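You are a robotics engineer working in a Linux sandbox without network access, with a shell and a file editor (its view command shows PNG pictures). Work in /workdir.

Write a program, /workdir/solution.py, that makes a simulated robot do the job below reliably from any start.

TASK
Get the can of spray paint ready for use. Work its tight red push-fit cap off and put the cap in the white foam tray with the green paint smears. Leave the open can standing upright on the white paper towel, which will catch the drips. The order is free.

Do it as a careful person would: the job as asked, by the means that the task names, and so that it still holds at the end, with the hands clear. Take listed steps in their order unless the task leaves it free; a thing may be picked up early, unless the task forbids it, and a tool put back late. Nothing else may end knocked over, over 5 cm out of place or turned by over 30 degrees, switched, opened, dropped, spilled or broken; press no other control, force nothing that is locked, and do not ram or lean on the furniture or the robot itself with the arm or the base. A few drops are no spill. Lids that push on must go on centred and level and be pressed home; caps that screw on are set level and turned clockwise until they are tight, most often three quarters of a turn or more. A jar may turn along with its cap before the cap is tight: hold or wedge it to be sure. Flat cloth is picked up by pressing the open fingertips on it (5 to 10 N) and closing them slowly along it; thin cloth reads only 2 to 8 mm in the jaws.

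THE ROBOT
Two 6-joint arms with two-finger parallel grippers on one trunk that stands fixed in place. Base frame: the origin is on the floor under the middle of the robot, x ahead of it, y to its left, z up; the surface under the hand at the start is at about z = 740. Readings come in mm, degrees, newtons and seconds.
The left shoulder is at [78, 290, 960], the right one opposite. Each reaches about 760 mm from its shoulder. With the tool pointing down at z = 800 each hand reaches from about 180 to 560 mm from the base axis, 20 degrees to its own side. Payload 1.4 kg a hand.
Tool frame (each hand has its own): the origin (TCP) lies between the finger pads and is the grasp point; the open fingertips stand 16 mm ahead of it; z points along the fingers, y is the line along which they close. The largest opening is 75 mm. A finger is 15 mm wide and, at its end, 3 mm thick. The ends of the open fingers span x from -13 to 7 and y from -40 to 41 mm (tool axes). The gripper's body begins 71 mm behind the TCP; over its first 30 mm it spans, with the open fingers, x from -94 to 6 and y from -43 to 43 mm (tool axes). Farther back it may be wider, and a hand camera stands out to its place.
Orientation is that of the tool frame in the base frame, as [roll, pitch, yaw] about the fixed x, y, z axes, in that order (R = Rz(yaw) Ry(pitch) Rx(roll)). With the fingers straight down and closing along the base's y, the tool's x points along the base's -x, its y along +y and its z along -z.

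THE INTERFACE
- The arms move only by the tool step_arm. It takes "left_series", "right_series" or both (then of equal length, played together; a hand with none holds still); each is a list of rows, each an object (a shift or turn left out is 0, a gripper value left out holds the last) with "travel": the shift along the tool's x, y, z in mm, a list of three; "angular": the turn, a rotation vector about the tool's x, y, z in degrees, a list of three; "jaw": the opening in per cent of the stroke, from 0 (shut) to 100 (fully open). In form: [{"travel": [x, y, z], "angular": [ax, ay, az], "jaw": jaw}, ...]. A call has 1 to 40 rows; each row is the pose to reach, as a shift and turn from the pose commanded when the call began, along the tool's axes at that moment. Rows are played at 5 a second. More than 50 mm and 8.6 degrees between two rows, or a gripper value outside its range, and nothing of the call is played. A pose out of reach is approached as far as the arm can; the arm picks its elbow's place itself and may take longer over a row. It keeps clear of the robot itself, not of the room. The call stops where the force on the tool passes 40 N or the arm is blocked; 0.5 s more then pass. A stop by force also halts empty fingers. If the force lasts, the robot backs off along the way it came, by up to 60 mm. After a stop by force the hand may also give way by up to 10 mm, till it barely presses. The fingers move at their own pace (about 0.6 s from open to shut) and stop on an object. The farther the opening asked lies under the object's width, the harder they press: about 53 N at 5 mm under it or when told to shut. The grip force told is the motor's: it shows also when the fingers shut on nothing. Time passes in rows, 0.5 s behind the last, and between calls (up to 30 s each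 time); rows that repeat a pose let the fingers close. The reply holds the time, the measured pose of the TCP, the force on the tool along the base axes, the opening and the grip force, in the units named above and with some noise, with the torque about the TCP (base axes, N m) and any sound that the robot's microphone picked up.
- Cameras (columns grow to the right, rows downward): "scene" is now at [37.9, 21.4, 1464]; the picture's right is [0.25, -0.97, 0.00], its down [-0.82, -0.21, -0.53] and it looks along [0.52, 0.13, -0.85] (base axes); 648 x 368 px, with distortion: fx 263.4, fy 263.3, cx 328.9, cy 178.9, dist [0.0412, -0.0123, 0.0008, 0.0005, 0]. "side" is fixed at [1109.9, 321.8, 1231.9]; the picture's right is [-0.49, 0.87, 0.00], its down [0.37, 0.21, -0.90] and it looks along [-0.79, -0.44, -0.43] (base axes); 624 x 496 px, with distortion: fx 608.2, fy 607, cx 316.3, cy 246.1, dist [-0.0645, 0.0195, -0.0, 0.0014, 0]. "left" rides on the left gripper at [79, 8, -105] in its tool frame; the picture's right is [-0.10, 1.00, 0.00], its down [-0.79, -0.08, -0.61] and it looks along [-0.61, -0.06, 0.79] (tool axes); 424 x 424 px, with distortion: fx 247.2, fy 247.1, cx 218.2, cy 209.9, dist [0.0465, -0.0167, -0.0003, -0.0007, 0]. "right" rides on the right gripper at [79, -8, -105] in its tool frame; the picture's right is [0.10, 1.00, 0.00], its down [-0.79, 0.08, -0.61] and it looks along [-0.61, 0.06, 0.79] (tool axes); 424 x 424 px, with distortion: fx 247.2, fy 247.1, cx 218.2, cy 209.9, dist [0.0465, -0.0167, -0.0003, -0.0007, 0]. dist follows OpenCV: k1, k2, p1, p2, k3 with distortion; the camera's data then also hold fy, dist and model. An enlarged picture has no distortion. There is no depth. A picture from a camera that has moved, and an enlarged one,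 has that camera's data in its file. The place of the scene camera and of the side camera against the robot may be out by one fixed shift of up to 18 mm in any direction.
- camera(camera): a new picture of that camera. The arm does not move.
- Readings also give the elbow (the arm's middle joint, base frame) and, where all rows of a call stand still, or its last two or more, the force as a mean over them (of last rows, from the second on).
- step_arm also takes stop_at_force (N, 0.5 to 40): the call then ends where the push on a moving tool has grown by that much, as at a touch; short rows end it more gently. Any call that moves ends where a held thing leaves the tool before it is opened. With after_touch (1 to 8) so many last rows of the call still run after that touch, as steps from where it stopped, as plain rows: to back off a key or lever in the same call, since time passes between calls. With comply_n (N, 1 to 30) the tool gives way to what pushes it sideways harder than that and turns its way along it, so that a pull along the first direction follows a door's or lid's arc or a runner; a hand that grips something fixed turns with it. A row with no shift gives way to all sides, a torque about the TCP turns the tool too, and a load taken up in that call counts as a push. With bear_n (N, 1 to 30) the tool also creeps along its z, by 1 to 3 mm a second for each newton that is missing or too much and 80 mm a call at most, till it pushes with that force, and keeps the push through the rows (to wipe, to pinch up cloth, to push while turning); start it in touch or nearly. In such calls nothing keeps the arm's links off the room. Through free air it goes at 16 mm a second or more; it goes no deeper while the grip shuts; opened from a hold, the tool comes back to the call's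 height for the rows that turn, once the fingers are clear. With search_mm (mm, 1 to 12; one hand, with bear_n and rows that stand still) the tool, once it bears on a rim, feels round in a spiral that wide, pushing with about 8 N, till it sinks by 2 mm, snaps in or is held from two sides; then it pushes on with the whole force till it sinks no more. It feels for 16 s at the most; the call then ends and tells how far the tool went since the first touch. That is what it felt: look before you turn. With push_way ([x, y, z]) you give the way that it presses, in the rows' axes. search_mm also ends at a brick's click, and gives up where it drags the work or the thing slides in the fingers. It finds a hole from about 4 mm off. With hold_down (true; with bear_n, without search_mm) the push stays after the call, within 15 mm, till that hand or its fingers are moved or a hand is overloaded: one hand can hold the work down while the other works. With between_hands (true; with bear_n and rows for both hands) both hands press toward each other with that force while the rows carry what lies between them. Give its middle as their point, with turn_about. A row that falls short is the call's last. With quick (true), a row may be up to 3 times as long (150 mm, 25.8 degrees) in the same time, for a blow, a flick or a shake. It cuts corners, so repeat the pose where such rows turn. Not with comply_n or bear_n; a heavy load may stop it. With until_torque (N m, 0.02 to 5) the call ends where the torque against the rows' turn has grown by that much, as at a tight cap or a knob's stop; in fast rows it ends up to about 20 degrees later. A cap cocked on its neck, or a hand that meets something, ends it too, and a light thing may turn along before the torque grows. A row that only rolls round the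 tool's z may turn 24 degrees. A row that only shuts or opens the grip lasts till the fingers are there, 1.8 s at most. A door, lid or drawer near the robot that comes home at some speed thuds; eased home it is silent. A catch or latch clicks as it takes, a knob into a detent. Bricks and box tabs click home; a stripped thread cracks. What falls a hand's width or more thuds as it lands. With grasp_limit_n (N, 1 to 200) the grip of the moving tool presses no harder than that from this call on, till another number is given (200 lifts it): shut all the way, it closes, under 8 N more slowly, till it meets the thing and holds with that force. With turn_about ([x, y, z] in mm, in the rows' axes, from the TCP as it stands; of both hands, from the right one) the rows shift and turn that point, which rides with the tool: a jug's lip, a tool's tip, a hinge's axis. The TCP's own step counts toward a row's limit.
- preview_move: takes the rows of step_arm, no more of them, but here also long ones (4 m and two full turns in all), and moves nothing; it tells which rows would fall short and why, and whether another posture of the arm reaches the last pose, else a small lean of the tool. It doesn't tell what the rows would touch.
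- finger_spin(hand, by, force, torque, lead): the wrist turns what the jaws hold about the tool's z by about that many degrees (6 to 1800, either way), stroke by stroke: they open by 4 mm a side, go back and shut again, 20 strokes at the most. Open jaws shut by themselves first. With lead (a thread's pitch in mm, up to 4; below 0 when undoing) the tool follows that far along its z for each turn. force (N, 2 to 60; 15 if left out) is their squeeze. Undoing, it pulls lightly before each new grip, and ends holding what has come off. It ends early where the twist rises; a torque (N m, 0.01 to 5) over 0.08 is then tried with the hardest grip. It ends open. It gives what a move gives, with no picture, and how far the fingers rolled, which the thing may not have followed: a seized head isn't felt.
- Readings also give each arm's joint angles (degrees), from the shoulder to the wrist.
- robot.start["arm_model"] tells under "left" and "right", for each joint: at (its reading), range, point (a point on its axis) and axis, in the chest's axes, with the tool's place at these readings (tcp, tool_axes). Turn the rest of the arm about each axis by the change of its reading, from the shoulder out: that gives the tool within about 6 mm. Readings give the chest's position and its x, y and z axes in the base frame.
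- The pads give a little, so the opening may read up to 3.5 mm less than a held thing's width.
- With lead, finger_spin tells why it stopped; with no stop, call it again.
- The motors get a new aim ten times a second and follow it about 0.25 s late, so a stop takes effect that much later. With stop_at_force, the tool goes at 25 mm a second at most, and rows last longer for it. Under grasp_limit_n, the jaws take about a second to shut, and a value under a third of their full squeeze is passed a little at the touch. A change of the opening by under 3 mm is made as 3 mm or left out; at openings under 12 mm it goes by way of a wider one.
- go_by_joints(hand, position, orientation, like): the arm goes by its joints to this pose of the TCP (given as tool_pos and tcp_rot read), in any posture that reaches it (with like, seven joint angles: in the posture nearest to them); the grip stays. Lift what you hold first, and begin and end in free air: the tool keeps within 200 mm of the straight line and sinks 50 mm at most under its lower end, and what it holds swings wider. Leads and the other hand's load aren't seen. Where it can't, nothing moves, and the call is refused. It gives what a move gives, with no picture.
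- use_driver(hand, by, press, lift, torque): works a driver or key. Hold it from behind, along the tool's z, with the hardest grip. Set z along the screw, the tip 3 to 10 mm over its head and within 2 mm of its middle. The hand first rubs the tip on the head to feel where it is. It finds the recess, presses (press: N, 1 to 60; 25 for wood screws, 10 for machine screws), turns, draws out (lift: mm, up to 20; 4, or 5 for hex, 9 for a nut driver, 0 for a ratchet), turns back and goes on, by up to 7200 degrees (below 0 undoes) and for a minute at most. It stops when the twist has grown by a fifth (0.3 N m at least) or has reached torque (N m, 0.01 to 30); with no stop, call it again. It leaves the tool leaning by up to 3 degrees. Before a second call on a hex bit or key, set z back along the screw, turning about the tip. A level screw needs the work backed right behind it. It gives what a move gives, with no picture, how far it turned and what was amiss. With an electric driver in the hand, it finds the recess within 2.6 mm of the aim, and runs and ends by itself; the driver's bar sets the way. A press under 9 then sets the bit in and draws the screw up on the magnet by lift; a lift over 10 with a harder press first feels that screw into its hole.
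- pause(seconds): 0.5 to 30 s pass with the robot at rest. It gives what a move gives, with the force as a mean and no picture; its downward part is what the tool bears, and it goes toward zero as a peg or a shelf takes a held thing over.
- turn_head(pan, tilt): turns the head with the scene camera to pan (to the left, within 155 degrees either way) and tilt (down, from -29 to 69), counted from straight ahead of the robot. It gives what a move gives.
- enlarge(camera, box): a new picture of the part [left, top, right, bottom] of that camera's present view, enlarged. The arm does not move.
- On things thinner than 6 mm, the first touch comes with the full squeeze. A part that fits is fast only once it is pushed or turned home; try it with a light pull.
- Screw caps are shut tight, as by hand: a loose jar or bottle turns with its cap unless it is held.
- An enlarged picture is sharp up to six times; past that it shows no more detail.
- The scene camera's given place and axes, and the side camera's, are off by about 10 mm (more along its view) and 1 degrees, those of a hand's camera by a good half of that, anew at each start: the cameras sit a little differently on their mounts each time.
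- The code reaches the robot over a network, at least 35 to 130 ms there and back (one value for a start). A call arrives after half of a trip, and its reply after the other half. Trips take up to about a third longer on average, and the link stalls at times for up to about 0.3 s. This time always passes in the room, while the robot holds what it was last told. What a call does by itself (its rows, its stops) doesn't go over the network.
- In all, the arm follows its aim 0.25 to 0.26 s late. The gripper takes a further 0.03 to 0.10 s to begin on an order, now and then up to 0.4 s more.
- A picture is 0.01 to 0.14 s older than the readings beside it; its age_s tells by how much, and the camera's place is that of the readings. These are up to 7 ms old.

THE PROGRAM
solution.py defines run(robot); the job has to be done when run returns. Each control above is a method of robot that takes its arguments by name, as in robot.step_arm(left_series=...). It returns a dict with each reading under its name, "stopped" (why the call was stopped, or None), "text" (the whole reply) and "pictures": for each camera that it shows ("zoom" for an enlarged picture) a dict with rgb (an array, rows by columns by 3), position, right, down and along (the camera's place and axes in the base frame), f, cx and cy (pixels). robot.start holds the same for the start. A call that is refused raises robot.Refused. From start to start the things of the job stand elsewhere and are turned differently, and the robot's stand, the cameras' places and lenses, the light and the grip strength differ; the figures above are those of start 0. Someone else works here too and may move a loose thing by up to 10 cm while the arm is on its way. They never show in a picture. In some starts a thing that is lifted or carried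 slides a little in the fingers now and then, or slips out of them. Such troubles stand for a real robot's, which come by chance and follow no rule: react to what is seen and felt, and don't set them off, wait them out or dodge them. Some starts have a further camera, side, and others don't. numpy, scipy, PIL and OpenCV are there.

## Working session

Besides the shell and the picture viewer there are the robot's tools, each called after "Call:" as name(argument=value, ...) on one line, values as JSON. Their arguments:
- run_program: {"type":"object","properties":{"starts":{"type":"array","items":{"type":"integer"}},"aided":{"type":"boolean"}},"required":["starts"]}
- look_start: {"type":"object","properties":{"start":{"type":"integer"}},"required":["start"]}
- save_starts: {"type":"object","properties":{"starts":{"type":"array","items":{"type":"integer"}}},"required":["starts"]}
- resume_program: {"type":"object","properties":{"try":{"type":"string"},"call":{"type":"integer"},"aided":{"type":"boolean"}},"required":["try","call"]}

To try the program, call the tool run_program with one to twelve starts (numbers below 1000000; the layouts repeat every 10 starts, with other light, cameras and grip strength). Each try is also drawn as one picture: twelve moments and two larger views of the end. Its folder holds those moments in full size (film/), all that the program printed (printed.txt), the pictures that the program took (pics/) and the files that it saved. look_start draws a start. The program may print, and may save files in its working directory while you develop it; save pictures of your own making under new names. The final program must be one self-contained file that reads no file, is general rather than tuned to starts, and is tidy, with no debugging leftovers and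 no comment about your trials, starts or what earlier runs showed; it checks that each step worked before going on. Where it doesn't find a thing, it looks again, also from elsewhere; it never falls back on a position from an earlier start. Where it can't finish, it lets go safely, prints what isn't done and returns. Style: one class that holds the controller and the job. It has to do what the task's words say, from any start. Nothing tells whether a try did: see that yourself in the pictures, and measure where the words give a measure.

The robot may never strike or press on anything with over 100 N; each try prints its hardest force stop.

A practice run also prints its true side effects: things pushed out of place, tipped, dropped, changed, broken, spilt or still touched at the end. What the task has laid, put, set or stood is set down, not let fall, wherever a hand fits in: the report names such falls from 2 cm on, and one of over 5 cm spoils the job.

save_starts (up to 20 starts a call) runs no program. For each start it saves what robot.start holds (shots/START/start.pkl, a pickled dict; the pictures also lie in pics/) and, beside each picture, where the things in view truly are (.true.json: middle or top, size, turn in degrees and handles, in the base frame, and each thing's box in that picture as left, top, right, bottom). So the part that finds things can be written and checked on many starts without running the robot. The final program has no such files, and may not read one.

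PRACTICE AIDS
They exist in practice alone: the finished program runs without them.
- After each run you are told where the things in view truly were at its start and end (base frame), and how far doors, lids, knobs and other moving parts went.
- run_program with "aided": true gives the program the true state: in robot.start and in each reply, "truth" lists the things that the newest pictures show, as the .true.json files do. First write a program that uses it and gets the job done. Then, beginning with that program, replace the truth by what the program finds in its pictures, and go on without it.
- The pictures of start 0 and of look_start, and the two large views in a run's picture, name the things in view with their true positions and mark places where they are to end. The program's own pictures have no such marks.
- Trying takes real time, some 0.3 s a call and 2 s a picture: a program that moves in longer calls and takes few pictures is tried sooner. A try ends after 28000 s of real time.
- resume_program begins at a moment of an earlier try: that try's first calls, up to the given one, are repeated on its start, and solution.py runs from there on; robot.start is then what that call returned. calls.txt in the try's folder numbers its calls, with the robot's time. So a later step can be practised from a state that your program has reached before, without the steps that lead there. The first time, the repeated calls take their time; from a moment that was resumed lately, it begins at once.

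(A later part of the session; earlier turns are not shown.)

View /workdir/v/scene00.png

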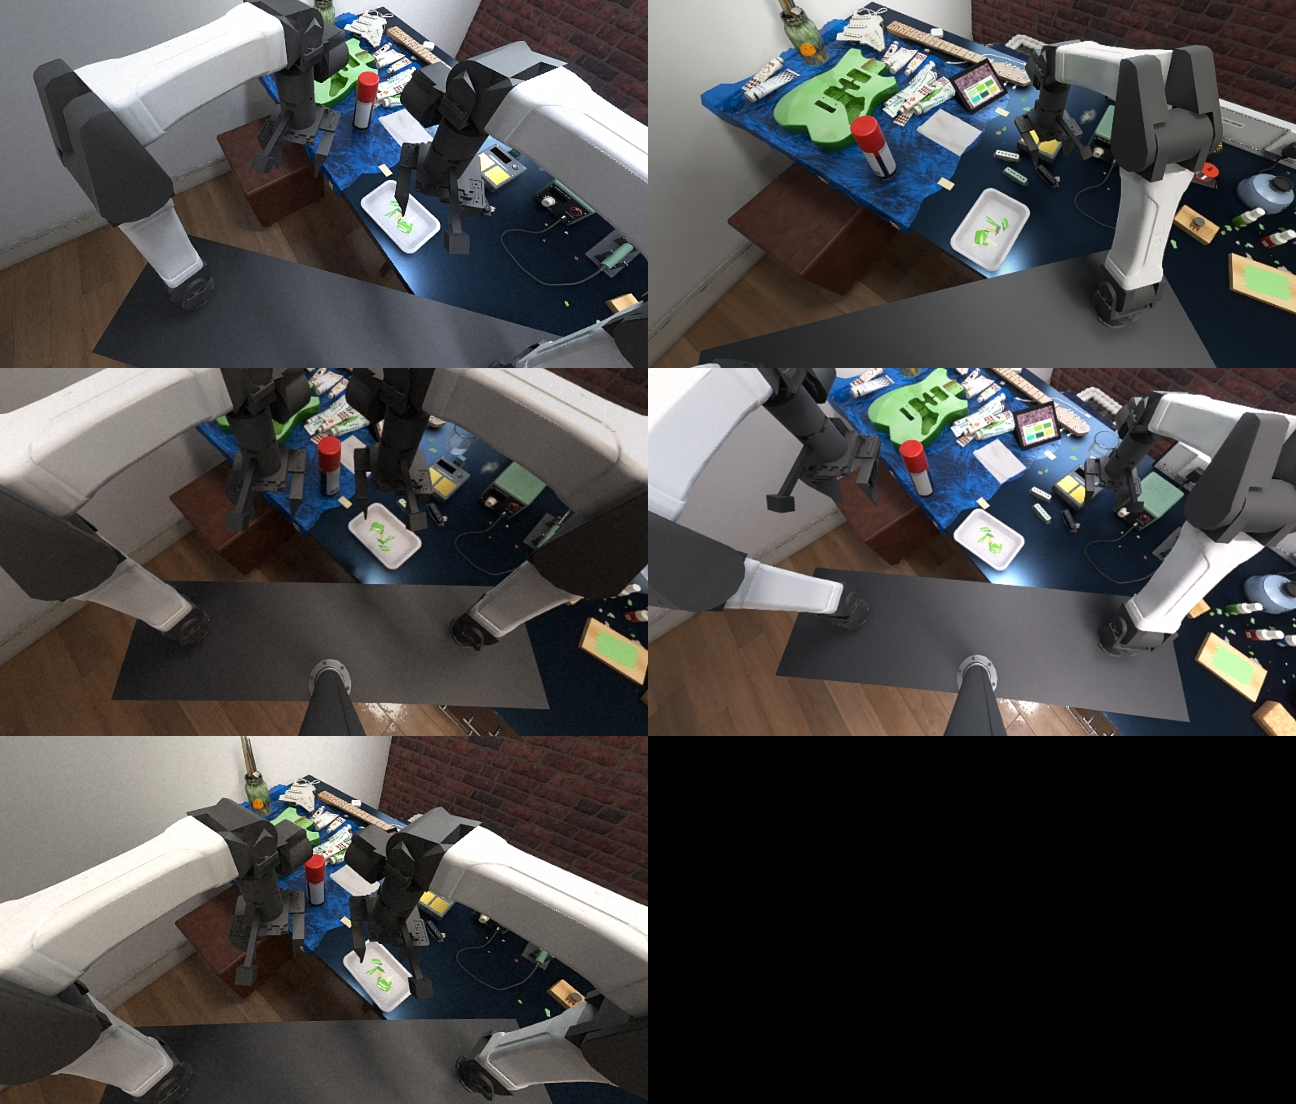

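View /workdir/v/scene01.png

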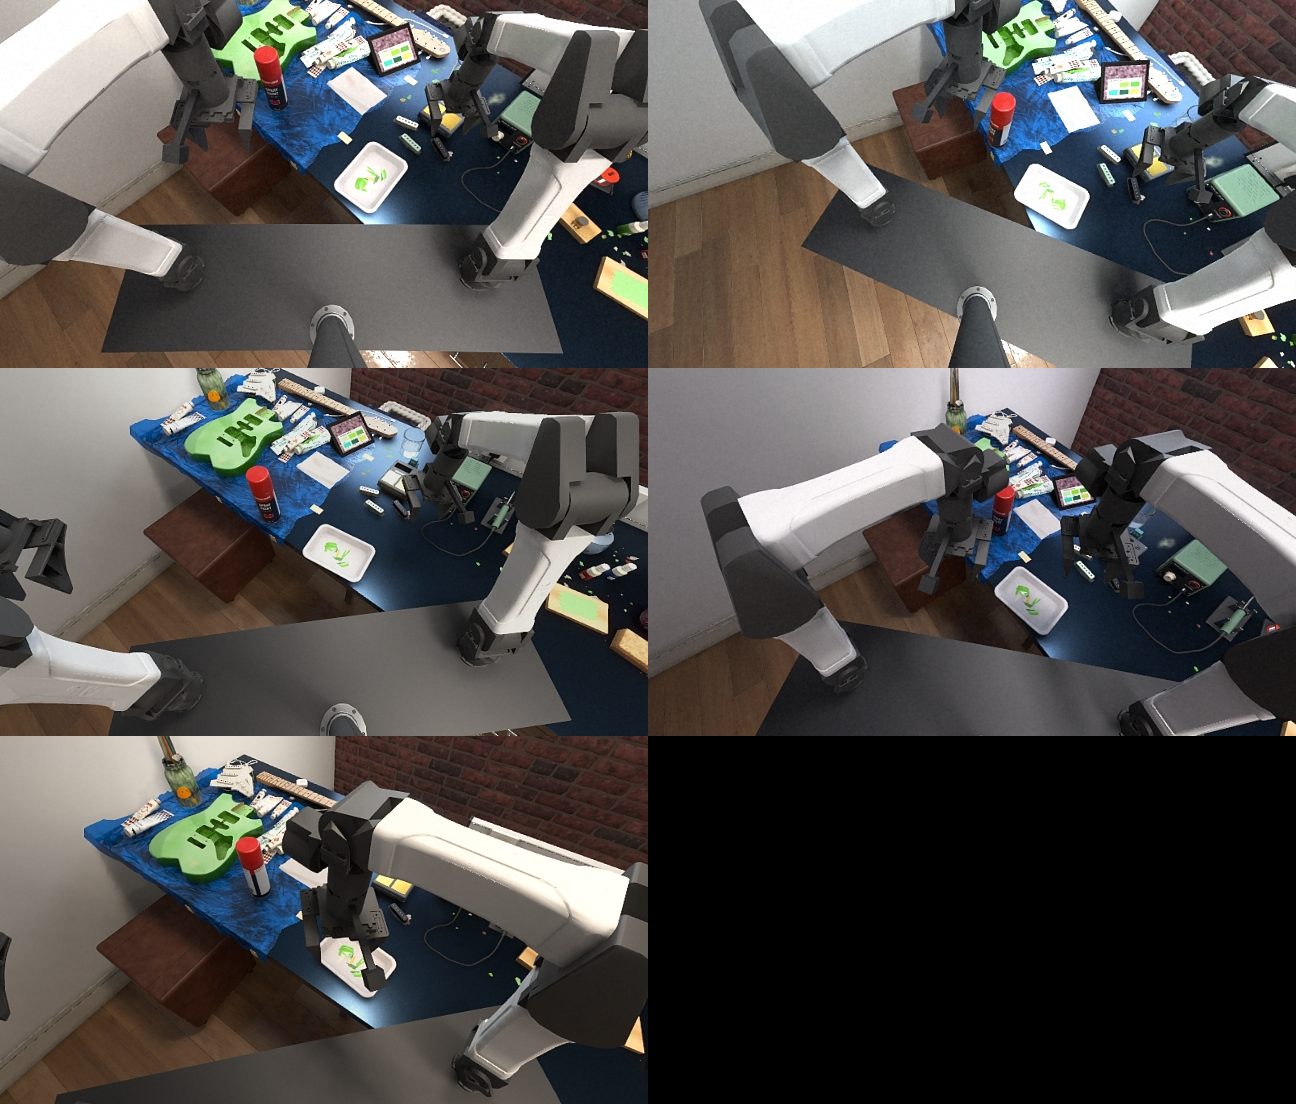

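```bash
cd /workdir; cat > kin.py <<'E'
import numpy as np, pickle
from scipy.spatial.transform import Rotation as Rot
from scipy.optimize import least_squares
IDX=[0,1,3,4,5,6]
class Arm:
    def __init__(s,st,side):
        m=st['arm_model'][side]
        s.at=np.array(m['at'])[IDX]; s.ax=np.array(m['axis'])[IDX]; s.ax/=np.linalg.norm(s.ax,axis=1)[:,None]
        s.pt=np.array(m['point'])[IDX]+[0,0,960]; s.rg=np.array(m['range'])[IDX]
        s.tcp=np.array(m['tcp'])+[0,0,960]; s.R=Rot.from_matrix(np.array(m['tool_axes']).T).as_matrix()
    def fk(s,q,pts=False):
        R=np.eye(3); t=np.zeros(3); P=[]
        for i in range(6):
            P.append(R@s.pt[i]+t)
            Ri=Rot.from_rotvec(s.ax[i]*np.radians(q[i]-s.at[i])).as_matrix()
            t=R@(s.pt[i]-Ri@s.pt[i])+t; R=R@Ri
        if pts: return R@s.tcp+t,R@s.R,P
        return R@s.tcp+t,R@s.R
    def ik(s,p,R,q0=None):
        def f(q):
            pp,RR=s.fk(q)
            return np.r_[pp-p,200*Rot.from_matrix(RR@R.T).as_rotvec()]
        if q0 is None:
            q0=np.array([s.at[0],50,90,0,90,0.])
        r=least_squares(f,np.clip(q0,s.rg[:,0]+.1,s.rg[:,1]-.1),bounds=(s.rg[:,0],s.rg[:,1]))
        return r.x,np.linalg.norm(r.fun)
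def toolR(az,pitch,roll=0):
    a,p=np.radians([az,pitch])
    z=np.array([np.cos(a)*np.cos(p),np.sin(a)*np.cos(p),-np.sin(p)])
    y=np.array([-np.sin(a),np.cos(a),0]); x=np.cross(y,z)
    return np.c_[x,y,z]@Rot.from_euler('z',roll,degrees=True).as_matrix()
E
python3 -c "
from kin import *
np.set_printoptions(precision=1,suppress=True,linewidth=200)
st=pickle.load(open('shots/0/start.pkl','rb'))
print(toolR(0,90))
for side,by in (('left',300),('right',-300)):
  A=Arm(st,side)
  for z in (780,830,860,915,980):
    out=[]
    for pitch in (-10,0,10,20,30,45,60,75,90):
      ok=[]
      for r in range(200,800,10):
        q,e=A.ik(np.array([60+r,by,z]),toolR(0,pitch),np.array([0,50,90,0,90,0.]))
        if e<1: ok.append(r)
      out.append((pitch,ok[0],ok[-1]) if ok else (pitch,))
    print(side,z,out)
  break
"

```

```text
[[-1.  0.  0.]
 [ 0.  1.  0.]
 [-0.  0. -1.]]
left 780 [(-10, 640, 750), (0, 570, 750), (10, 490, 750), (20, 390, 740), (30, 290, 720), (45, 240, 670), (60, 200, 610), (75, 200, 550), (90, 200, 490)]
left 830 [(-10, 620, 760), (0, 540, 770), (10, 440, 760), (20, 320, 740), (30, 290, 720), (45, 210, 670), (60, 200, 610), (75, 200, 540), (90, 200, 480)]
left 860 [(-10, 610, 770), (0, 520, 770), (10, 390, 760), (20, 320, 740), (30, 270, 720), (45, 200, 660), (60, 200, 600), (75, 200, 530), (90, 200, 470)]
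left 915 [(-10, 570, 770), (0, 430, 770), (10, 330, 760), (20, 260, 740), (30, 200, 710), (45, 200, 650), (60, 200, 580), (75, 200, 510), (90, 200, 440)]
left 980 [(-10, 460, 780), (0, 320, 770), (10, 220, 750), (20, 200, 720), (30, 200, 690), (45, 200, 620), (60, 200, 550), (75, 200, 480), (90, 200, 380)]
```

```bash
cd /workdir; python3 -c "
from PIL import Image
im=Image.new('RGB',(624*2,496*2))
for i,s in enumerate((1,3,6,7)):
    im.paste(Image.open(f'shots/{s}/pics/000_side.png'),((i%2)*624,(i//2)*496))
im.save('v/a.png')
"; for s in 0 1 2 3 4 5 6 7 8 9 10 11; do python3 -c "
import json
for c in ('scene','side','left','right'):
    d=json.load(open('shots/$s/pics/000_%s.json'%c)); print(c,d['position'],d['f'],d['cx'],d['cy'],d['dist'][:2],end=' | ')
print()"; done
```

```text
scene [37.9, 21.4, 1464.0] 263.4 328.9 178.9 [0.0412, -0.0123] | side [1109.9, 321.8, 1231.9] 608.2 316.3 246.1 [-0.0645, 0.0195] | left [219.3, 153.3, 1134.2] 247.2 218.2 209.9 [0.0465, -0.0167] | right [176.8, -105.8, 1134.4] 247.2 218.2 209.9 [0.0465, -0.0167] | 
scene [37.4, -20.4, 1463.3] 287.8 328.9 178.9 [0.0412, -0.0123] | side [1428.1, -46.6, 1395.4] 623.7 316.3 246.1 [-0.0645, 0.0195] | left [161.2, 489.0, 1133.5] 247.2 218.2 209.9 [0.0465, -0.0167] | right [317.3, -310.0, 989.5] 247.2 218.2 209.9 [0.0465, -0.0167] | 
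scene [23.6, 2.0, 1450.5] 243.7 328.9 178.9 [0.0412, -0.0123] | side [981.6, -464.7, 1217.2] 520.6 316.3 246.1 [-0.0645, 0.0195] | left [171.8, 117.9, 1135.1] 247.2 218.2 209.9 [0.0465, -0.0167] | right [177.4, -101.4, 1134.3] 247.2 218.2 209.9 [0.0465, -0.0167] | 
scene [22.8, 6.5, 1450.0] 232.4 328.9 178.9 [0.0412, -0.0123] | side [1242.2, -547.4, 1377.3] 623.7 316.3 246.1 [-0.0645, 0.0195] | left [194.2, 290.9, 1134.9] 247.2 218.2 209.9 [0.0465, -0.0167] | right [319.2, -308.0, 988.9] 247.2 218.2 209.9 [0.0465, -0.0167] | 
scene [43.2, -0.4, 1466.6] 241.0 328.9 178.9 [0.0412, -0.0123] | side [968.6, 435.4, 1131.1] 569.5 316.3 246.1 [-0.0645, 0.0195] | left [175.5, 104.9, 1134.8] 247.2 218.2 209.9 [0.0465, -0.0167] | right [167.2, -127.8, 1134.6] 247.2 218.2 209.9 [0.0465, -0.0167] | 
scene [26.4, -1.0, 1452.3] 265.6 328.9 178.9 [0.0412, -0.0123] | side [1147.4, 54.2, 1217.8] 552.9 316.3 246.1 [-0.0645, 0.0195] | left [190.4, 204.2, 1135.7] 247.2 218.2 209.9 [0.0465, -0.0167] | right [318.9, -306.9, 989.2] 247.2 218.2 209.9 [0.0465, -0.0167] | 
scene [16.7, 26.2, 1449.4] 233.8 328.9 178.9 [0.0412, -0.0123] | side [1073.7, -154.6, 1270.7] 494.8 316.3 246.1 [-0.0645, 0.0195] | left [204.0, 183.6, 1135.3] 247.2 218.2 209.9 [0.0465, -0.0167] | right [318.9, -308.0, 989.4] 247.2 218.2 209.9 [0.0465, -0.0167] | 
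scene [33.8, -10.2, 1458.5] 249.1 328.9 178.9 [0.0412, -0.0123] | side [901.6, -584.3, 1214.1] 542.1 316.3 246.1 [-0.0645, 0.0195] | left [155.9, 499.5, 1133.4] 247.2 218.2 209.9 [0.0465, -0.0167] | right [317.6, -308.1, 989.5] 247.2 218.2 209.9 [0.0465, -0.0167] | 
scene [41.9, 14.9, 1466.6] 240.6 328.9 178.9 [0.0412, -0.0123] | side [1109.6, 182.7, 1225.7] 559.9 316.3 246.1 [-0.0645, 0.0195] | left [174.9, 108.2, 1136.1] 247.2 218.2 209.9 [0.0465, -0.0167] | right [212.4, -168.3, 1135.1] 247.2 218.2 209.9 [0.0465, -0.0167] | 
scene [42.3, -18.4, 1467.6] 282.3 328.9 178.9 [0.0412, -0.0123] | side [63.7, -1011.3, 1422.4] 623.7 316.3 246.1 [-0.0645, 0.0195] | left [172.1, 478.9, 1131.1] 247.2 218.2 209.9 [0.0465, -0.0167] | right [176.1, -103.6, 1133.8] 247.2 218.2 209.9 [0.0465, -0.0167] | 
scene [47.8, -30.3, 1477.1] 233.2 328.9 178.9 [0.0412, -0.0123] | side [1186.7, -2.8, 1233.7] 544.8 316.3 246.1 [-0.0645, 0.0195] | left [171.1, 116.6, 1135.8] 247.2 218.2 209.9 [0.0465, -0.0167] | right [169.5, -118.8, 1135.5] 247.2 218.2 209.9 [0.0465, -0.0167] | 
scene [27.9, -3.5, 1453.5] 307.1 328.9 178.9 [0.0412, -0.0123] | side [1134.6, -91.7, 1145.9] 499.7 316.3 246.1 [-0.0645, 0.0195] | left [208.7, 176.6, 1135.0] 247.2 218.2 209.9 [0.0465, -0.0167] | right [179.8, -95.0, 1134.0] 247.2 218.2 209.9 [0.0465, -0.0167] | 
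```

View /workdir/v/a.png

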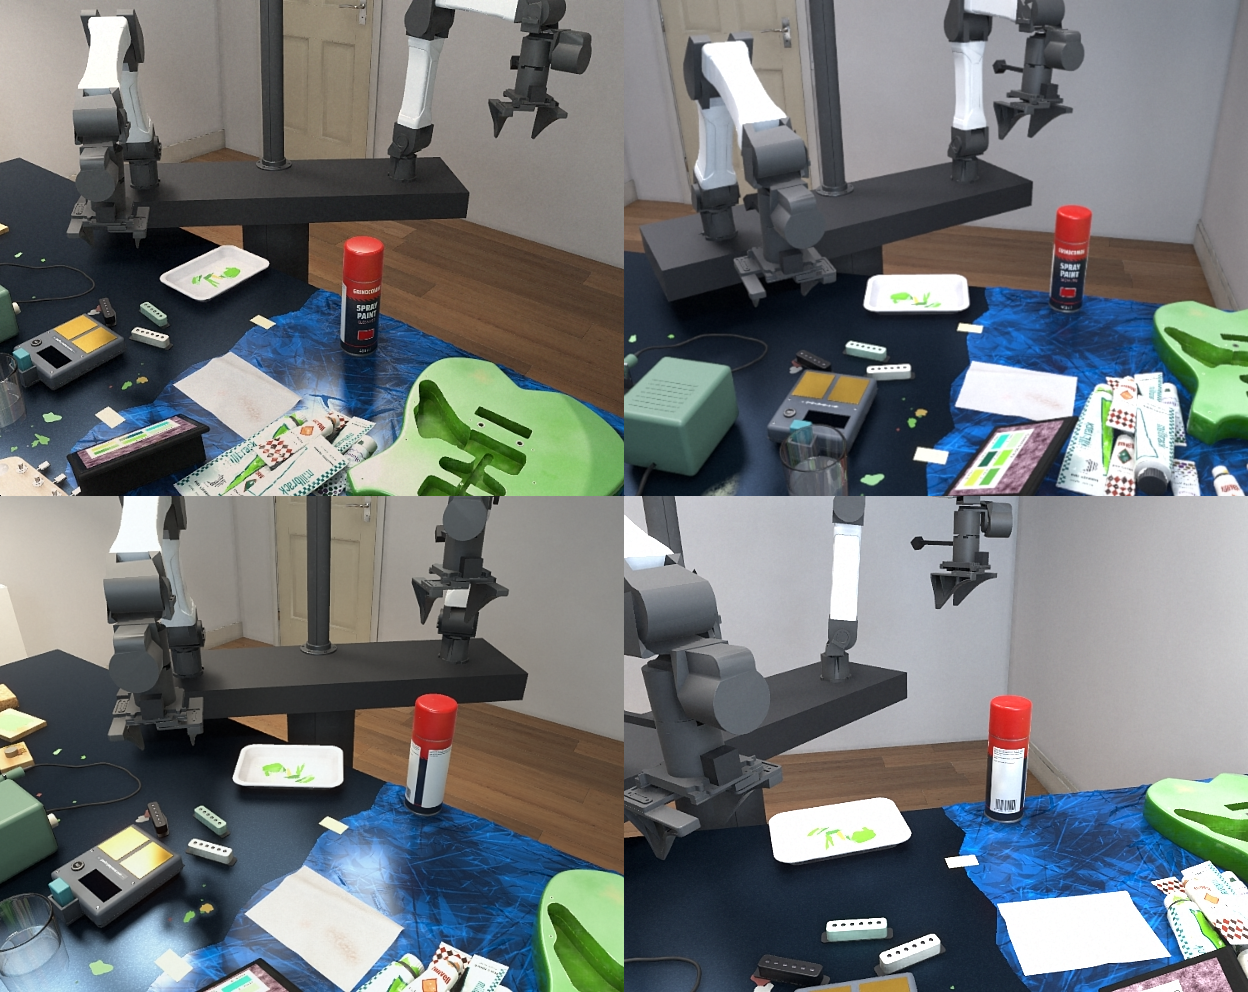

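```bash
cd /workdir; cat > lib.py <<'E'
import numpy as np, pickle, cv2
from scipy.spatial.transform import Rotation as Rot
np.set_printoptions(precision=1,suppress=True,linewidth=200)
def toolR(az,pitch,roll=0):
    a,p=np.radians([az,pitch])
    z=np.array([np.cos(a)*np.cos(p),np.sin(a)*np.cos(p),-np.sin(p)])
    y=np.array([-np.sin(a),np.cos(a),0]); x=np.cross(y,z)
    return np.c_[x,y,z]@Rot.from_euler('z',roll,degrees=True).as_matrix()
class X:
    def __init__(s,robot):
        s.r=robot; s.last=robot.start; s.log=[]; s.truth={}; s.note(robot.start,'start')
    def note(s,rep,tag=''):
        if 'left_tool_pos' in rep: s.last=rep
        for t in rep.get('truth') or []:
            s.truth[t['name']]=t
        s.log.append((tag,rep))
        return rep
    def dump(s):
        pickle.dump(s.log,open('log.pkl','wb'))
    def pose(s,h):
        return np.array(s.last[h+'_tool_pos']),Rot.from_euler('xyz',s.last[h+'_tcp_rot'],degrees=True).as_matrix()
    def rows(s,h,p,R,n,jaw=None):
        p0,R0=s.pose(h)
        d=R0.T@(np.array(p)-p0); w=Rot.from_matrix(R0.T@R).as_rotvec(degrees=True)
        out=[]
        for i in range(1,n+1):
            r={'travel':list(map(float,d*i/n)),'angular':list(map(float,w*i/n))}
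            if jaw is not None: r['jaw']=jaw
            out.append(r)
        return out
    def move(s,goals,step=30,turn=6,jaw=None,tag='',hold=0,**kw):
        n=1
        for h,(p,R) in goals.items():
            p0,R0=s.pose(h)
            n=max(n,np.linalg.norm(np.array(p)-p0)/step,np.degrees(Rot.from_matrix(R0.T@R).magnitude())/turn)
        n=min(40-hold,int(np.ceil(n)))
        a={}
        for h,(p,R) in goals.items():
            rr=s.rows(h,p,R,n,jaw); a[h+'_series']=rr+[rr[-1]]*hold
        rep=s.note(s.r.step_arm(**a,**kw),tag)
        for h,(p,R) in goals.items():
            p0,R0=s.pose(h)
            print(tag,h,'t',rep['t'],'err',p0-p,Rot.from_matrix(R0@R.T).as_rotvec(degrees=True),'F',rep[h+'_contact_force'],'gap',rep[h+'_finger_gap'],rep['stopped'])
        return rep
    def state(s,tag=''):
        r=s.last
        for h in ('left','right'):
            print(tag,h,r[h+'_tool_pos'],r[h+'_tcp_rot'],'F',r[h+'_contact_force'],'T',r[h+'_torque'],'gap',r[h+'_finger_gap'],r[h+'_gripper_force'])
        print('    ',{k:(v['centre'],v.get('tilt'),v.get('yaw')) for k,v in s.truth.items() if k in('lid','spray can')},r['stopped'])
    def cam(s,c,tag=''):
        return s.note(s.r.camera(camera=c),tag or c)
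    def zoom(s,c,box,tag=''):
        return s.note(s.r.enlarge(camera=c,box=[int(b) for b in box]),tag or 'zoom'+c)
    def zoom_at(s,c,P,half):
        k=s.r.start['pictures'].get(c) if c=='side' else s.cam(c)['pictures'][c]
        d=np.array(P)-k['position']; z=d@k['along']; u=k['cx']+k['f']*(d@k['right'])/z; v=k['cy']+k['f']*(d@k['down'])/z
        h=half*k['f']/z; H,W=k['rgb'].shape[:2]
        return s.zoom(c,[max(0,u-h),max(0,v-h),min(W,u+h),min(H,v+h)])
E
cat > e1.py <<'E'
def run(robot):
    x=X(robot)
    print(type(robot.start['truth']), str(robot.start['truth'])[:300])
    r=x.move({'left':([280,430,1030],toolR(20,80)),'right':([280,-430,1030],toolR(-20,80))},tag='park')
    print(r['text']); print(r.keys(), r['pictures'].keys())
    r=x.note(robot.turn_head(pan=0,tilt=50)); print(r['text'],r['pictures'].keys())
    x.cam('scene')
    c=np.array(x.truth['spray can']['centre'])
    r=x.zoom_at('scene',c+[0,0,10],130); print(r['text'],{k:v for k,v in r['pictures']['zoom'].items() if k!='rgb'},r['pictures']['zoom']['rgb'].shape)
    az=np.degrees(np.arctan2(c[1]+300,c[0]-60)); R=toolR(az,20); u=np.array([np.cos(np.radians(az)),np.sin(np.radians(az)),0])
    g=np.array([c[0],c[1],840.])
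    x.move({'right':(g-u*140+[0,0,100],R)},tag='pre')
    x.move({'right':(g-u*140,R)},tag='pre2')
    x.move({'right':(g-u*140,R)},tag='pre2')
    x.cam('right'); x.zoom_at('side',g-u*140,220)
    x.move({'right':(g-u*70,R)},tag='pre3')
    x.move({'right':(g-u*70,R)},tag='pre3')
    x.cam('right'); x.zoom_at('side',g-u*100,200);x.zoom_at('scene',g-u*100,200)
    x.move({'right':(g-u*70,R)},tag='shut',jaw=0,hold=5)
    x.cam('right')
    x.move({'right':(g-u*70,R)},tag='open',jaw=100,hold=5)
    for k in range(6):
        p,R0=x.pose('right')
        r=x.note(robot.step_arm(right_series=[{'travel':[0,2 if k<3 else -2,0]}]))
        print('small',R0.T@(x.pose('right')[0]-p),r['right_contact_force'])
    x.state()
    x.dump()
E
cat lib.py e1.py > solution.py
```

```text
(no output)
```

Call:
run_program(starts=[2], aided=true)

```text
start 2: the program ran to its end; ended at 20 s after 25 calls; force stops 0; side effects: none; picture: runs/002_start2/film.png
truly, at the start (base frame, mm): spray can middle [516.0, 10.0, 830.0], turned -175.0 degrees; white foam tray middle [342.0, -161.0, 751.0], turned 42.0 degrees; stained paper towel middle [659.0, -88.0, 742.0], its own corners [[685.0, 14.0, 741.0], [554.0, -101.0, 741.0], [633.0, -191.0, 741.0], [764.0, -75.0, 741.0]], 100% lying open; lid middle [516.0, 10.0, 913.0], turned -175.0 degrees; mint spare pickup middle [440.0, -242.0, 749.0], turned -141.0 degrees; black spare pickup middle [423.0, -330.0, 749.0], turned -159.0 degrees; cream spare pickup middle [514.0, -239.0, 749.0], turned -118.0 degrees
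truly, at the end (base frame, mm): spray can middle [516.0, 10.0, 830.0], turned -175.0 degrees; white foam tray middle [342.0, -161.0, 751.0], turned 42.0 degrees; stained paper towel middle [659.0, -88.0, 742.0], its own corners [[685.0, 14.0, 741.0], [554.0, -101.0, 741.0], [633.0, -191.0, 741.0], [764.0, -75.0, 741.0]], 100% lying open; lid middle [516.0, 10.0, 913.0], turned -175.0 degrees; mint spare pickup middle [440.0, -242.0, 749.0], turned -141.0 degrees; cream spare pickup middle [514.0, -239.0, 749.0], turned -118.0 degrees; large ribbed tube cap middle [753.0, 0.0, 759.0], turned 35.0 degrees; black spare pickup middle [423.0, -330.0, 749.0], turned -159.0 degrees; small fluted tube cap middle [760.0, 48.0, 763.0], turned 35.0 degrees; turquoise paint tube middle [771.0, 28.0, 747.0], turned -131.0 degrees; light copper paint tube middle [797.0, -3.0, 771.0], turned 35.0 degrees; leaf green paint tube middle [808.0, -77.0, 751.0], turned 35.0 degrees; coil tester middle [560.0, -376.0, 758.0], turned -135.0 degrees; mars black paint tube middle [796.0, 54.0, 757.0], turned -140.0 degrees; small smooth tube cap middle [804.0, 89.0, 755.0], turned 44.0 degrees; tablet middle [798.0, -220.0, 780.0], turned -154.0 degrees
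truly, parts that move: soldering station power button slides from 0 (shut) to 2 (open) mm: -0 at the start, -0 to -0 on the way, -0 at the end; temperature dial turns from 0 (shut) to 270 (open) degrees: 135 at the start, 135 to 135 on the way, 135 at the end; tester power button slides from 0 (shut) to 2 (open) mm: -0 at the start, -0 to -0 on the way, -0 at the end
s', 'right_tcp_rot', 'right_contact_force', 'right_torque', 'right_finger_gap', 'right_gripper_force', 'right_joint angles', 'right_elbow', "left joints allow a turn about the tool's z of", "right joints allow a turn about the tool's z of", 'chest position', 'chest axes', 'head pan, tilt', 'truth', 'pictures']) dict_keys([])
t: 4.3
left_tool_pos: [278.7, 429.2, 1029.7]
left_tcp_rot: [179.5, 9.9, -159.9]
left_contact_force: [-1.9, -2.2, -2.2]
left_torque: [0.05, 0.04, 0.07]
left_finger_gap: 75.0
left_gripper_force: 0.1
left_joint angles: [-29.7, -2.5, 0.0, 94.8, 77.9, 88.9, -9.5]
left_elbow: [66.9, 303.9, 1224.0]
right_tool_pos: [278.0, -429.3, 1028.6]
right_tcp_rot: [-179.9, 9.6, 159.9]
right_contact_force: [-1.0, 1.0, -1.1]
right_torque: [-0.01, 0.01, -0.02]
right_finger_gap: 75.0
right_gripper_force: 0.1
right_joint angles: [-30.0, -2.3, 0.0, 94.9, 78.0, 88.4, -9.8]
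right_elbow: [68.1, -305.2, 1224.2]
chest position: [0.0, 0.0, 960.0]
chest axes: [[1.0, 0.0, 0.0], [0.0, 1.0, 0.0], [0.0, 0.0, 1.0]]
head pan, tilt: [-0.1, 50.1] dict_keys([])
4.66 times; it has an f, cx and cy of its own {'position': array([  52.2,   -0.2, 1476.7]), 'right': array([-0., -1.,  0.]), 'down': array([-0.8,  0. , -0.6]), 'along': array([ 0.6, -0. , -0.8]), 'f': 1134.8, 'cx': 342.0, 'cy': 111.4, 'age_s': 0.05} (372, 648, 3)
pre right t 7.8 err [ 2.1 -1.6  6.9] [ 0.5 -0.6 -0.1] F [1.1, -1.6, 2.7] gap 75.0 None
pre2 right t 9.2 err [ 0.4  0.  -1.4] [-0.1 -0.2  0.1] F [-1.1, -0.7, 4.2] gap 75.0 None
pre2 right t 9.9 err [-0.4 -0.4 -4. ] [-0.3  0.3  0.1] F [0.5, 0.1, -1.4] gap 75.0 None
pre3 right t 11.2 err [-1.6 -1.6  4.3] [ 0.1 -0.3  0.2] F [-3.3, -3.4, 2.1] gap 75.0 None
pre3 right t 11.9 err [-1.  -0.8 -3.6] [-0.3  0.4 -0.1] F [-2.4, -2.8, 2.1] gap 75.0 None
shut right t 14.0 err [ 0.4  0.5 -1.4] [-0.1  0.1 -0. ] F [-0.6, -1.5, 2.3] gap 0.0 None
open right t 15.8 err [ 0.8  0.8 -1. ] [-0.   0.1 -0.1] F [-0.6, -0.4, 0.0] gap 75.0 None
small [-0.1  1.8 -0. ] [0.3, -0.3, 0.3]
small [-0.   1.8  0.4] [0.7, 0.0, 0.6]
small [ 0.1  1.7 -0.2] [-0.7, -1.6, 0.5]
small [-0.2 -1.5 -0. ] [1.8, 0.7, -1.5]
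small [-0.3 -0.6 -0.1] [1.3, 0.2, 0.0]
small [ 0.3 -1.6  0.1] [-1.2, -0.2, 1.5]
 left [279.2, 429.5, 1030.2] [179.5, 10.0, -159.9] F [-2.1, -1.7, -2.4] T [0.03, 0.03, 0.02] gap 75.0 0.1
 right [458.2, -27.1, 839.2] [-180.0, 70.0, -145.8] F [-1.2, -0.2, 1.5] T [-0.04, 0.11, -0.02] gap 75.0 0.2
     {'spray can': ([516.0, 10.0, 830.0], 0, -175.0), 'lid': ([516.0, 10.0, 913.0], 0, -175.0)} None
```

```bash
cd /workdir; ls runs/002_start2 runs/002_start2/pics; cat runs/002_start2/calls.txt | cut -c1-160; head -c 1500 runs/002_start2/printed.txt; cat runs/002_start2/pics/*zoom*.json | head -c 900
cat > mont.py <<'E'
import sys
from PIL import Image
def mont(files,out,cols=2,scale=1.0):
    ims=[Image.open(f).convert('RGB') for f in files]
    ims=[i.resize((int(i.width*scale),int(i.height*scale)),Image.LANCZOS) for i in ims]
    rows=[ims[i:i+cols] for i in range(0,len(ims),cols)]
    W=max(sum(i.width for i in r) for r in rows); H=sum(max(i.height for i in r) for r in rows)
    im=Image.new('RGB',(W,H)); y=0
    for r in rows:
        x=0
        for i in r: im.paste(i,(x,y)); x+=i.width
        y+=max(i.height for i in r)
    im.save(out)
if __name__=='__main__':
    mont(sys.argv[3:],'v/a.png',int(sys.argv[1]),float(sys.argv[2]))
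E
```

```text
runs/002_start2:
calls.txt
film
film.png
log.pkl
pics
printed.txt
solution.py

runs/002_start2/pics:
000_left.json
000_left.png
000_right.json
000_right.png
000_scene.json
000_scene.png
000_side.json
000_side.png
003_scene.json
003_scene.png
004_scene.json
004_scene.png
005_zoom.json
005_zoom.png
010_right.json
010_right.png
011_zoom.json
011_zoom.png
014_right.json
014_right.png
015_zoom.json
015_zoom.png
016_scene.json
016_scene.png
017_zoom.json
017_zoom.png
019_right.json
019_right.png
1 3.0 s step_arm
2 4.3 s turn_head
3 4.3 s camera
4 4.4 s camera
5 4.4 s enlarge
6 7.8 s step_arm
7 9.2 s step_arm
8 9.9 s step_arm
9 10.0 s camera
10 10.0 s enlarge
11 11.2 s step_arm
12 11.9 s step_arm
13 12.0 s camera
14 12.1 s enlarge
15 12.1 s camera
16 12.2 s enlarge
17 14.0 s step_arm
18 14.0 s camera
19 15.8 s step_arm
20 16.5 s step_arm
21 17.3 s step_arm
22 18.1 s step_arm
23 18.8 s step_arm
24 19.6 s step_arm
25 20.3 s step_arm
<class 'list'> [{'name': 'spray can', 'centre': [516.0, 10.0, 830.0], 'size': [66.0, 66.0, 179.0], 'yaw': -175.0, 'tilt': 0, 'foot_top_z': [740.0, 919.0]}, {'name': 'white foam tray', 'centre': [342.0, -161.0, 751.0], 'size': [192.0, 132.0, 22.0], 'yaw': 42.0, 'tilt': 0, 'foot_top_z': [740.0, 762.0]}, {'name': 'st
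park left t 3.0 err [-1.3 -0.9 -0.3] [0.4 0.3 0.2] F [-4.1, -2.9, -4.2] gap 75.0 None
park right t 3.0 err [-1.9  0.9 -1.5] [ 0.   0.4 -0. ] F [-0.1, 1.7, -0.5] gap 75.0 None
t: 3.0
left_tool_pos: [278.7, 429.1, 1029.7]
left_tcp_rot: [179.5, 9.9, -159.9]
left_contact_force: [-4.1, -2.9, -4.2]
left_torque: [0.05, 0.02, 0.06]
left_finger_gap: 75.0
left_gripper_force: 0.0
left_joint angles: [-29.7, -2.5, 0.0, 94.8, 77.9, 88.8, -9.5]
left_elbow: [66.9, 303.9, 1224.0]
right_tool_pos: [278.1, -429.1, 1028.5]
right_tcp_rot: [-179.9, 9.6, 160.0]
right_contact_force: [-0.1, 1.7, -0.5]
right_torque: [-0.04, 0.02, -0.02]
right_finger_gap: 75.0
right_gripper_force: 0.0
right_joint angles: [-30.0, -2.4, 0.0, 94.9, 78.0, 88.4, -9.8]
right_elbow: [68.1, -305.2, 1224.2]
left joints allow a turn about the tool's z of: [110.0, -130.0]
right joints allow a turn about the tool's z of: [130.0, -110.0]
chest position: [0.0, 0.0, 960.0]
chest axes: [[1.0, 0.0, 0.0], [0.0, 1.0, 0.0], [0.0, 0.0, 1.0]]
head pan, tilt: [1.7, 67.8]
dict_keys(['stopped', 'text', 't', 'left_tool_pos', 'left_tcp_rot', 'left_contact_force', 'left_torque', 'left_finger_gap', 'left_gripper_force', 'left_joint angles{"position": [52.2, -0.2, 1476.7], "right": [-0.0014, -1.0, 0.0], "down": [-0.7668, 0.0011, -0.6419], "along": [0.6419, -0.0009, -0.7668], "f": 1134.8, "cx": 342.0, "cy": 111.4, "age_s": 0.05}{"position": [981.6, -464.7, 1217.2], "right": [0.5525, 0.8335, 0.0], "down": [0.3461, -0.2294, -0.9097], "along": [-0.7583, 0.5026, -0.4152], "f": 886.0, "cx": 303.3, "cy": 191.0, "age_s": 0.037}{"position": [981.6, -464.7, 1217.2], "right": [0.5525, 0.8335, 0.0], "down": [0.3461, -0.2294, -0.9097], "along": [-0.7583, 0.5026, -0.4152], "f": 959.9, "cx": 256.6, "cy": 176.9, "age_s": 0.043}{"position": [52.2, -0.2, 1476.7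], "right": [-0.0014, -1.0, 0.0], "down": [-0.7668, 0.0011, -0.6419], "along": [0.6419, -0.0009, -0.7668], "f": 686.4, "cx": 283.3, "cy": 78.4, "age_s": 0.052}
```

```bash
cd /workdir; P=runs/002_start2/pics; python3 mont.py 3 1 $P/010_right.png $P/014_right.png $P/019_right.png; cp v/a.png v/b.png;  python3 mont.py 2 1 $P/003_scene.png $P/005_zoom.png $P/015_zoom.png $P/017_zoom.png
```

```text
(no output)
```

View /workdir/v/a.png

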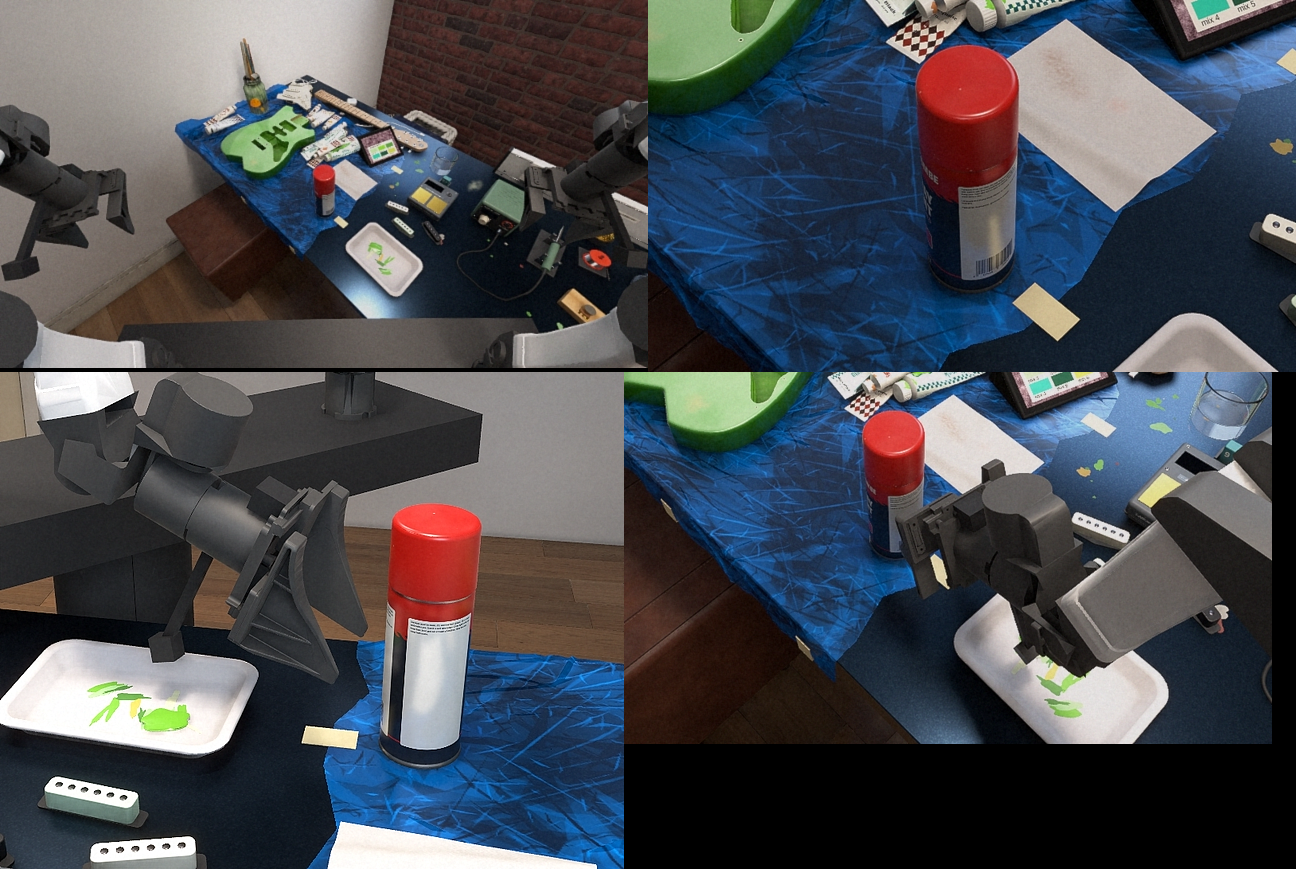

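View /workdir/v/b.png

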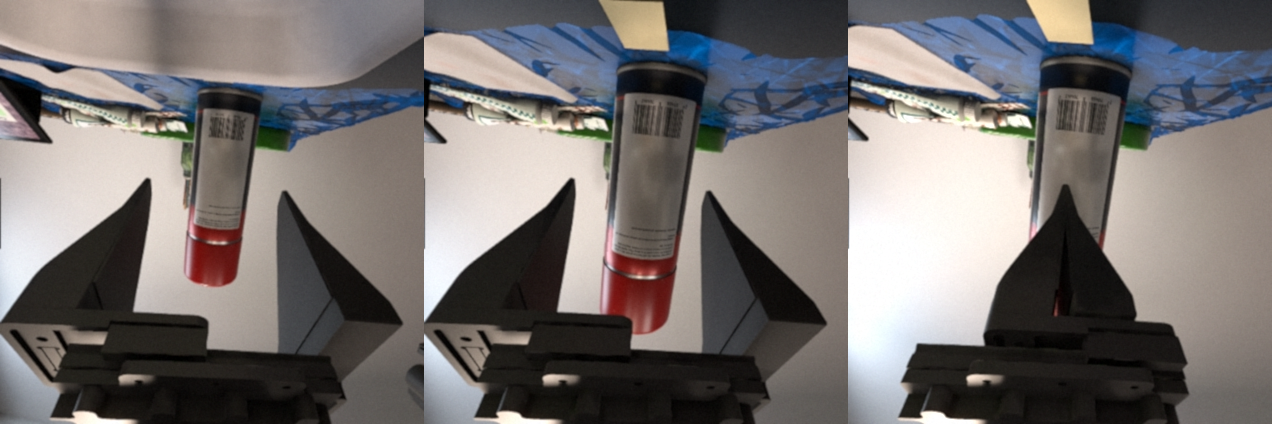

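```bash
cd /workdir; cat > ov.py <<'E'
import numpy as np,cv2,pickle
from scipy.spatial.transform import Rotation as Rot
np.set_printoptions(precision=1,suppress=True,linewidth=200)
def proj(k,P):
    d=np.atleast_2d(P)-k['position']; z=d@k['along']; x=d@k['right']/z; y=d@k['down']/z
    if 'dist' in k:
        k1,k2,p1,p2,k3=k['dist']; r=x*x+y*y; g=1+k1*r+k2*r*r+k3*r**3
        x,y=x*g+2*p1*x*y+p2*(r+2*x*x),y*g+p1*(r+2*y*y)+2*p2*x*y
    return np.c_[k['cx']+k['f']*x,k['cy']+k.get('fy',k['f'])*y]
def circ(c,z,r=33):
    a=np.linspace(0,2*np.pi,60); return np.c_[c[0]+r*np.cos(a),c[1]+r*np.sin(a),z+0*a]
def draw(im,uv,col=(0,255,0),S=1):
    cv2.polylines(im,[np.round(((uv+.5)*S-.5)*16).astype(np.int32)],False,col,1,cv2.LINE_AA,4)
E
python3 -c "
from ov import *
L=pickle.load(open('runs/002_start2/log.pkl','rb'))
ims=[]
for tag,r in L:
    if tag=='right':
        k=r['pictures']['right']; im=k['rgb'].copy()
        for z in (740,888,939): draw(im,proj(k,circ([516,10],z)))
        p=np.array(r['right_tool_pos']);R=Rot.from_euler('xyz',r['right_tcp_rot'],degrees=True).as_matrix()
        g=r['right_finger_gap']/2
        for sg in (-1,1): draw(im,proj(k,p+np.array([[7,sg*g,-71],[7,sg*g,16],[-13,sg*g,16],[-94,sg*g,-71]])@R.T),(255,255,0))
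        print(R.T@(k['position']-p),r.keys())
        ims.append(im)
cv2.imwrite('v/a.png',np.hstack(ims)[...,::-1])
"
```

```text
Traceback (most recent call last):
  File "<string>", line 9, in <module>
    p=np.array(r['right_tool_pos']);R=Rot.from_euler('xyz',r['right_tcp_rot'],degrees=True).as_matrix()
               ~^^^^^^^^^^^^^^^^^^
KeyError: 'right_tool_pos'
```

View /workdir/v/a.png

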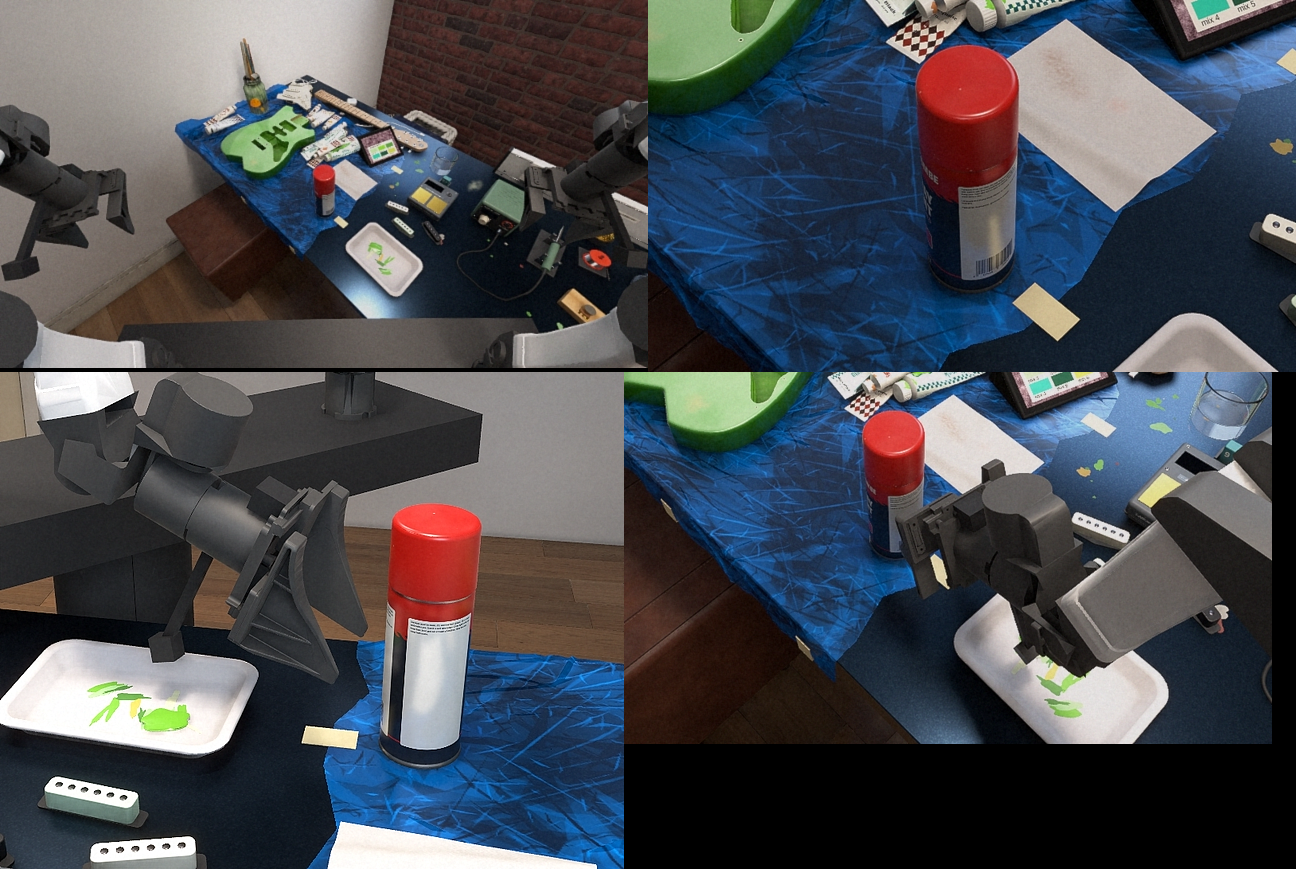

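```bash
cd /workdir; python3 -c "
from ov import *
L=pickle.load(open('runs/002_start2/log.pkl','rb'))
ims=[]
for tag,r in L:
    if 'right_tool_pos' in r: last=r
    if tag=='right':
        k=r['pictures']['right']; im=k['rgb'].copy()
        for z in (740,888,939): draw(im,proj(k,circ([516,10],z)))
        p=np.array(last['right_tool_pos']);R=Rot.from_euler('xyz',last['right_tcp_rot'],degrees=True).as_matrix()
        g=last['right_finger_gap']/2
        for sg in (-1,1): draw(im,proj(k,p+np.array([[7,sg*g,-71],[7,sg*g,16],[-13,sg*g,16],[-94,sg*g,-71]])@R.T),(255,255,0))
        print(R.T@(k['position']-p),np.round(R.T@np.c_[k['right'],k['down'],k['along']]*1000).T.ravel(),r.keys())
        ims.append(im)
cv2.imwrite('v/a.png',np.hstack(ims)[...,::-1])
"
```

```text
[  78.8   -7.6 -104.2] [  99.  995.    0. -787.   78. -612. -609.   60.  791.] dict_keys(['stopped', 'text', 'taken', 'truth', 'pictures'])
[  79.1   -7.5 -104.5] [  99.  995.    0. -787.   78. -612. -609.   60.  791.] dict_keys(['stopped', 'text', 'taken', 'truth', 'pictures'])
[  78.9   -7.6 -103.9] [  98.  995.    1. -787.   78. -612. -609.   60.  791.] dict_keys(['stopped', 'text', 'taken', 'truth', 'pictures'])
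```

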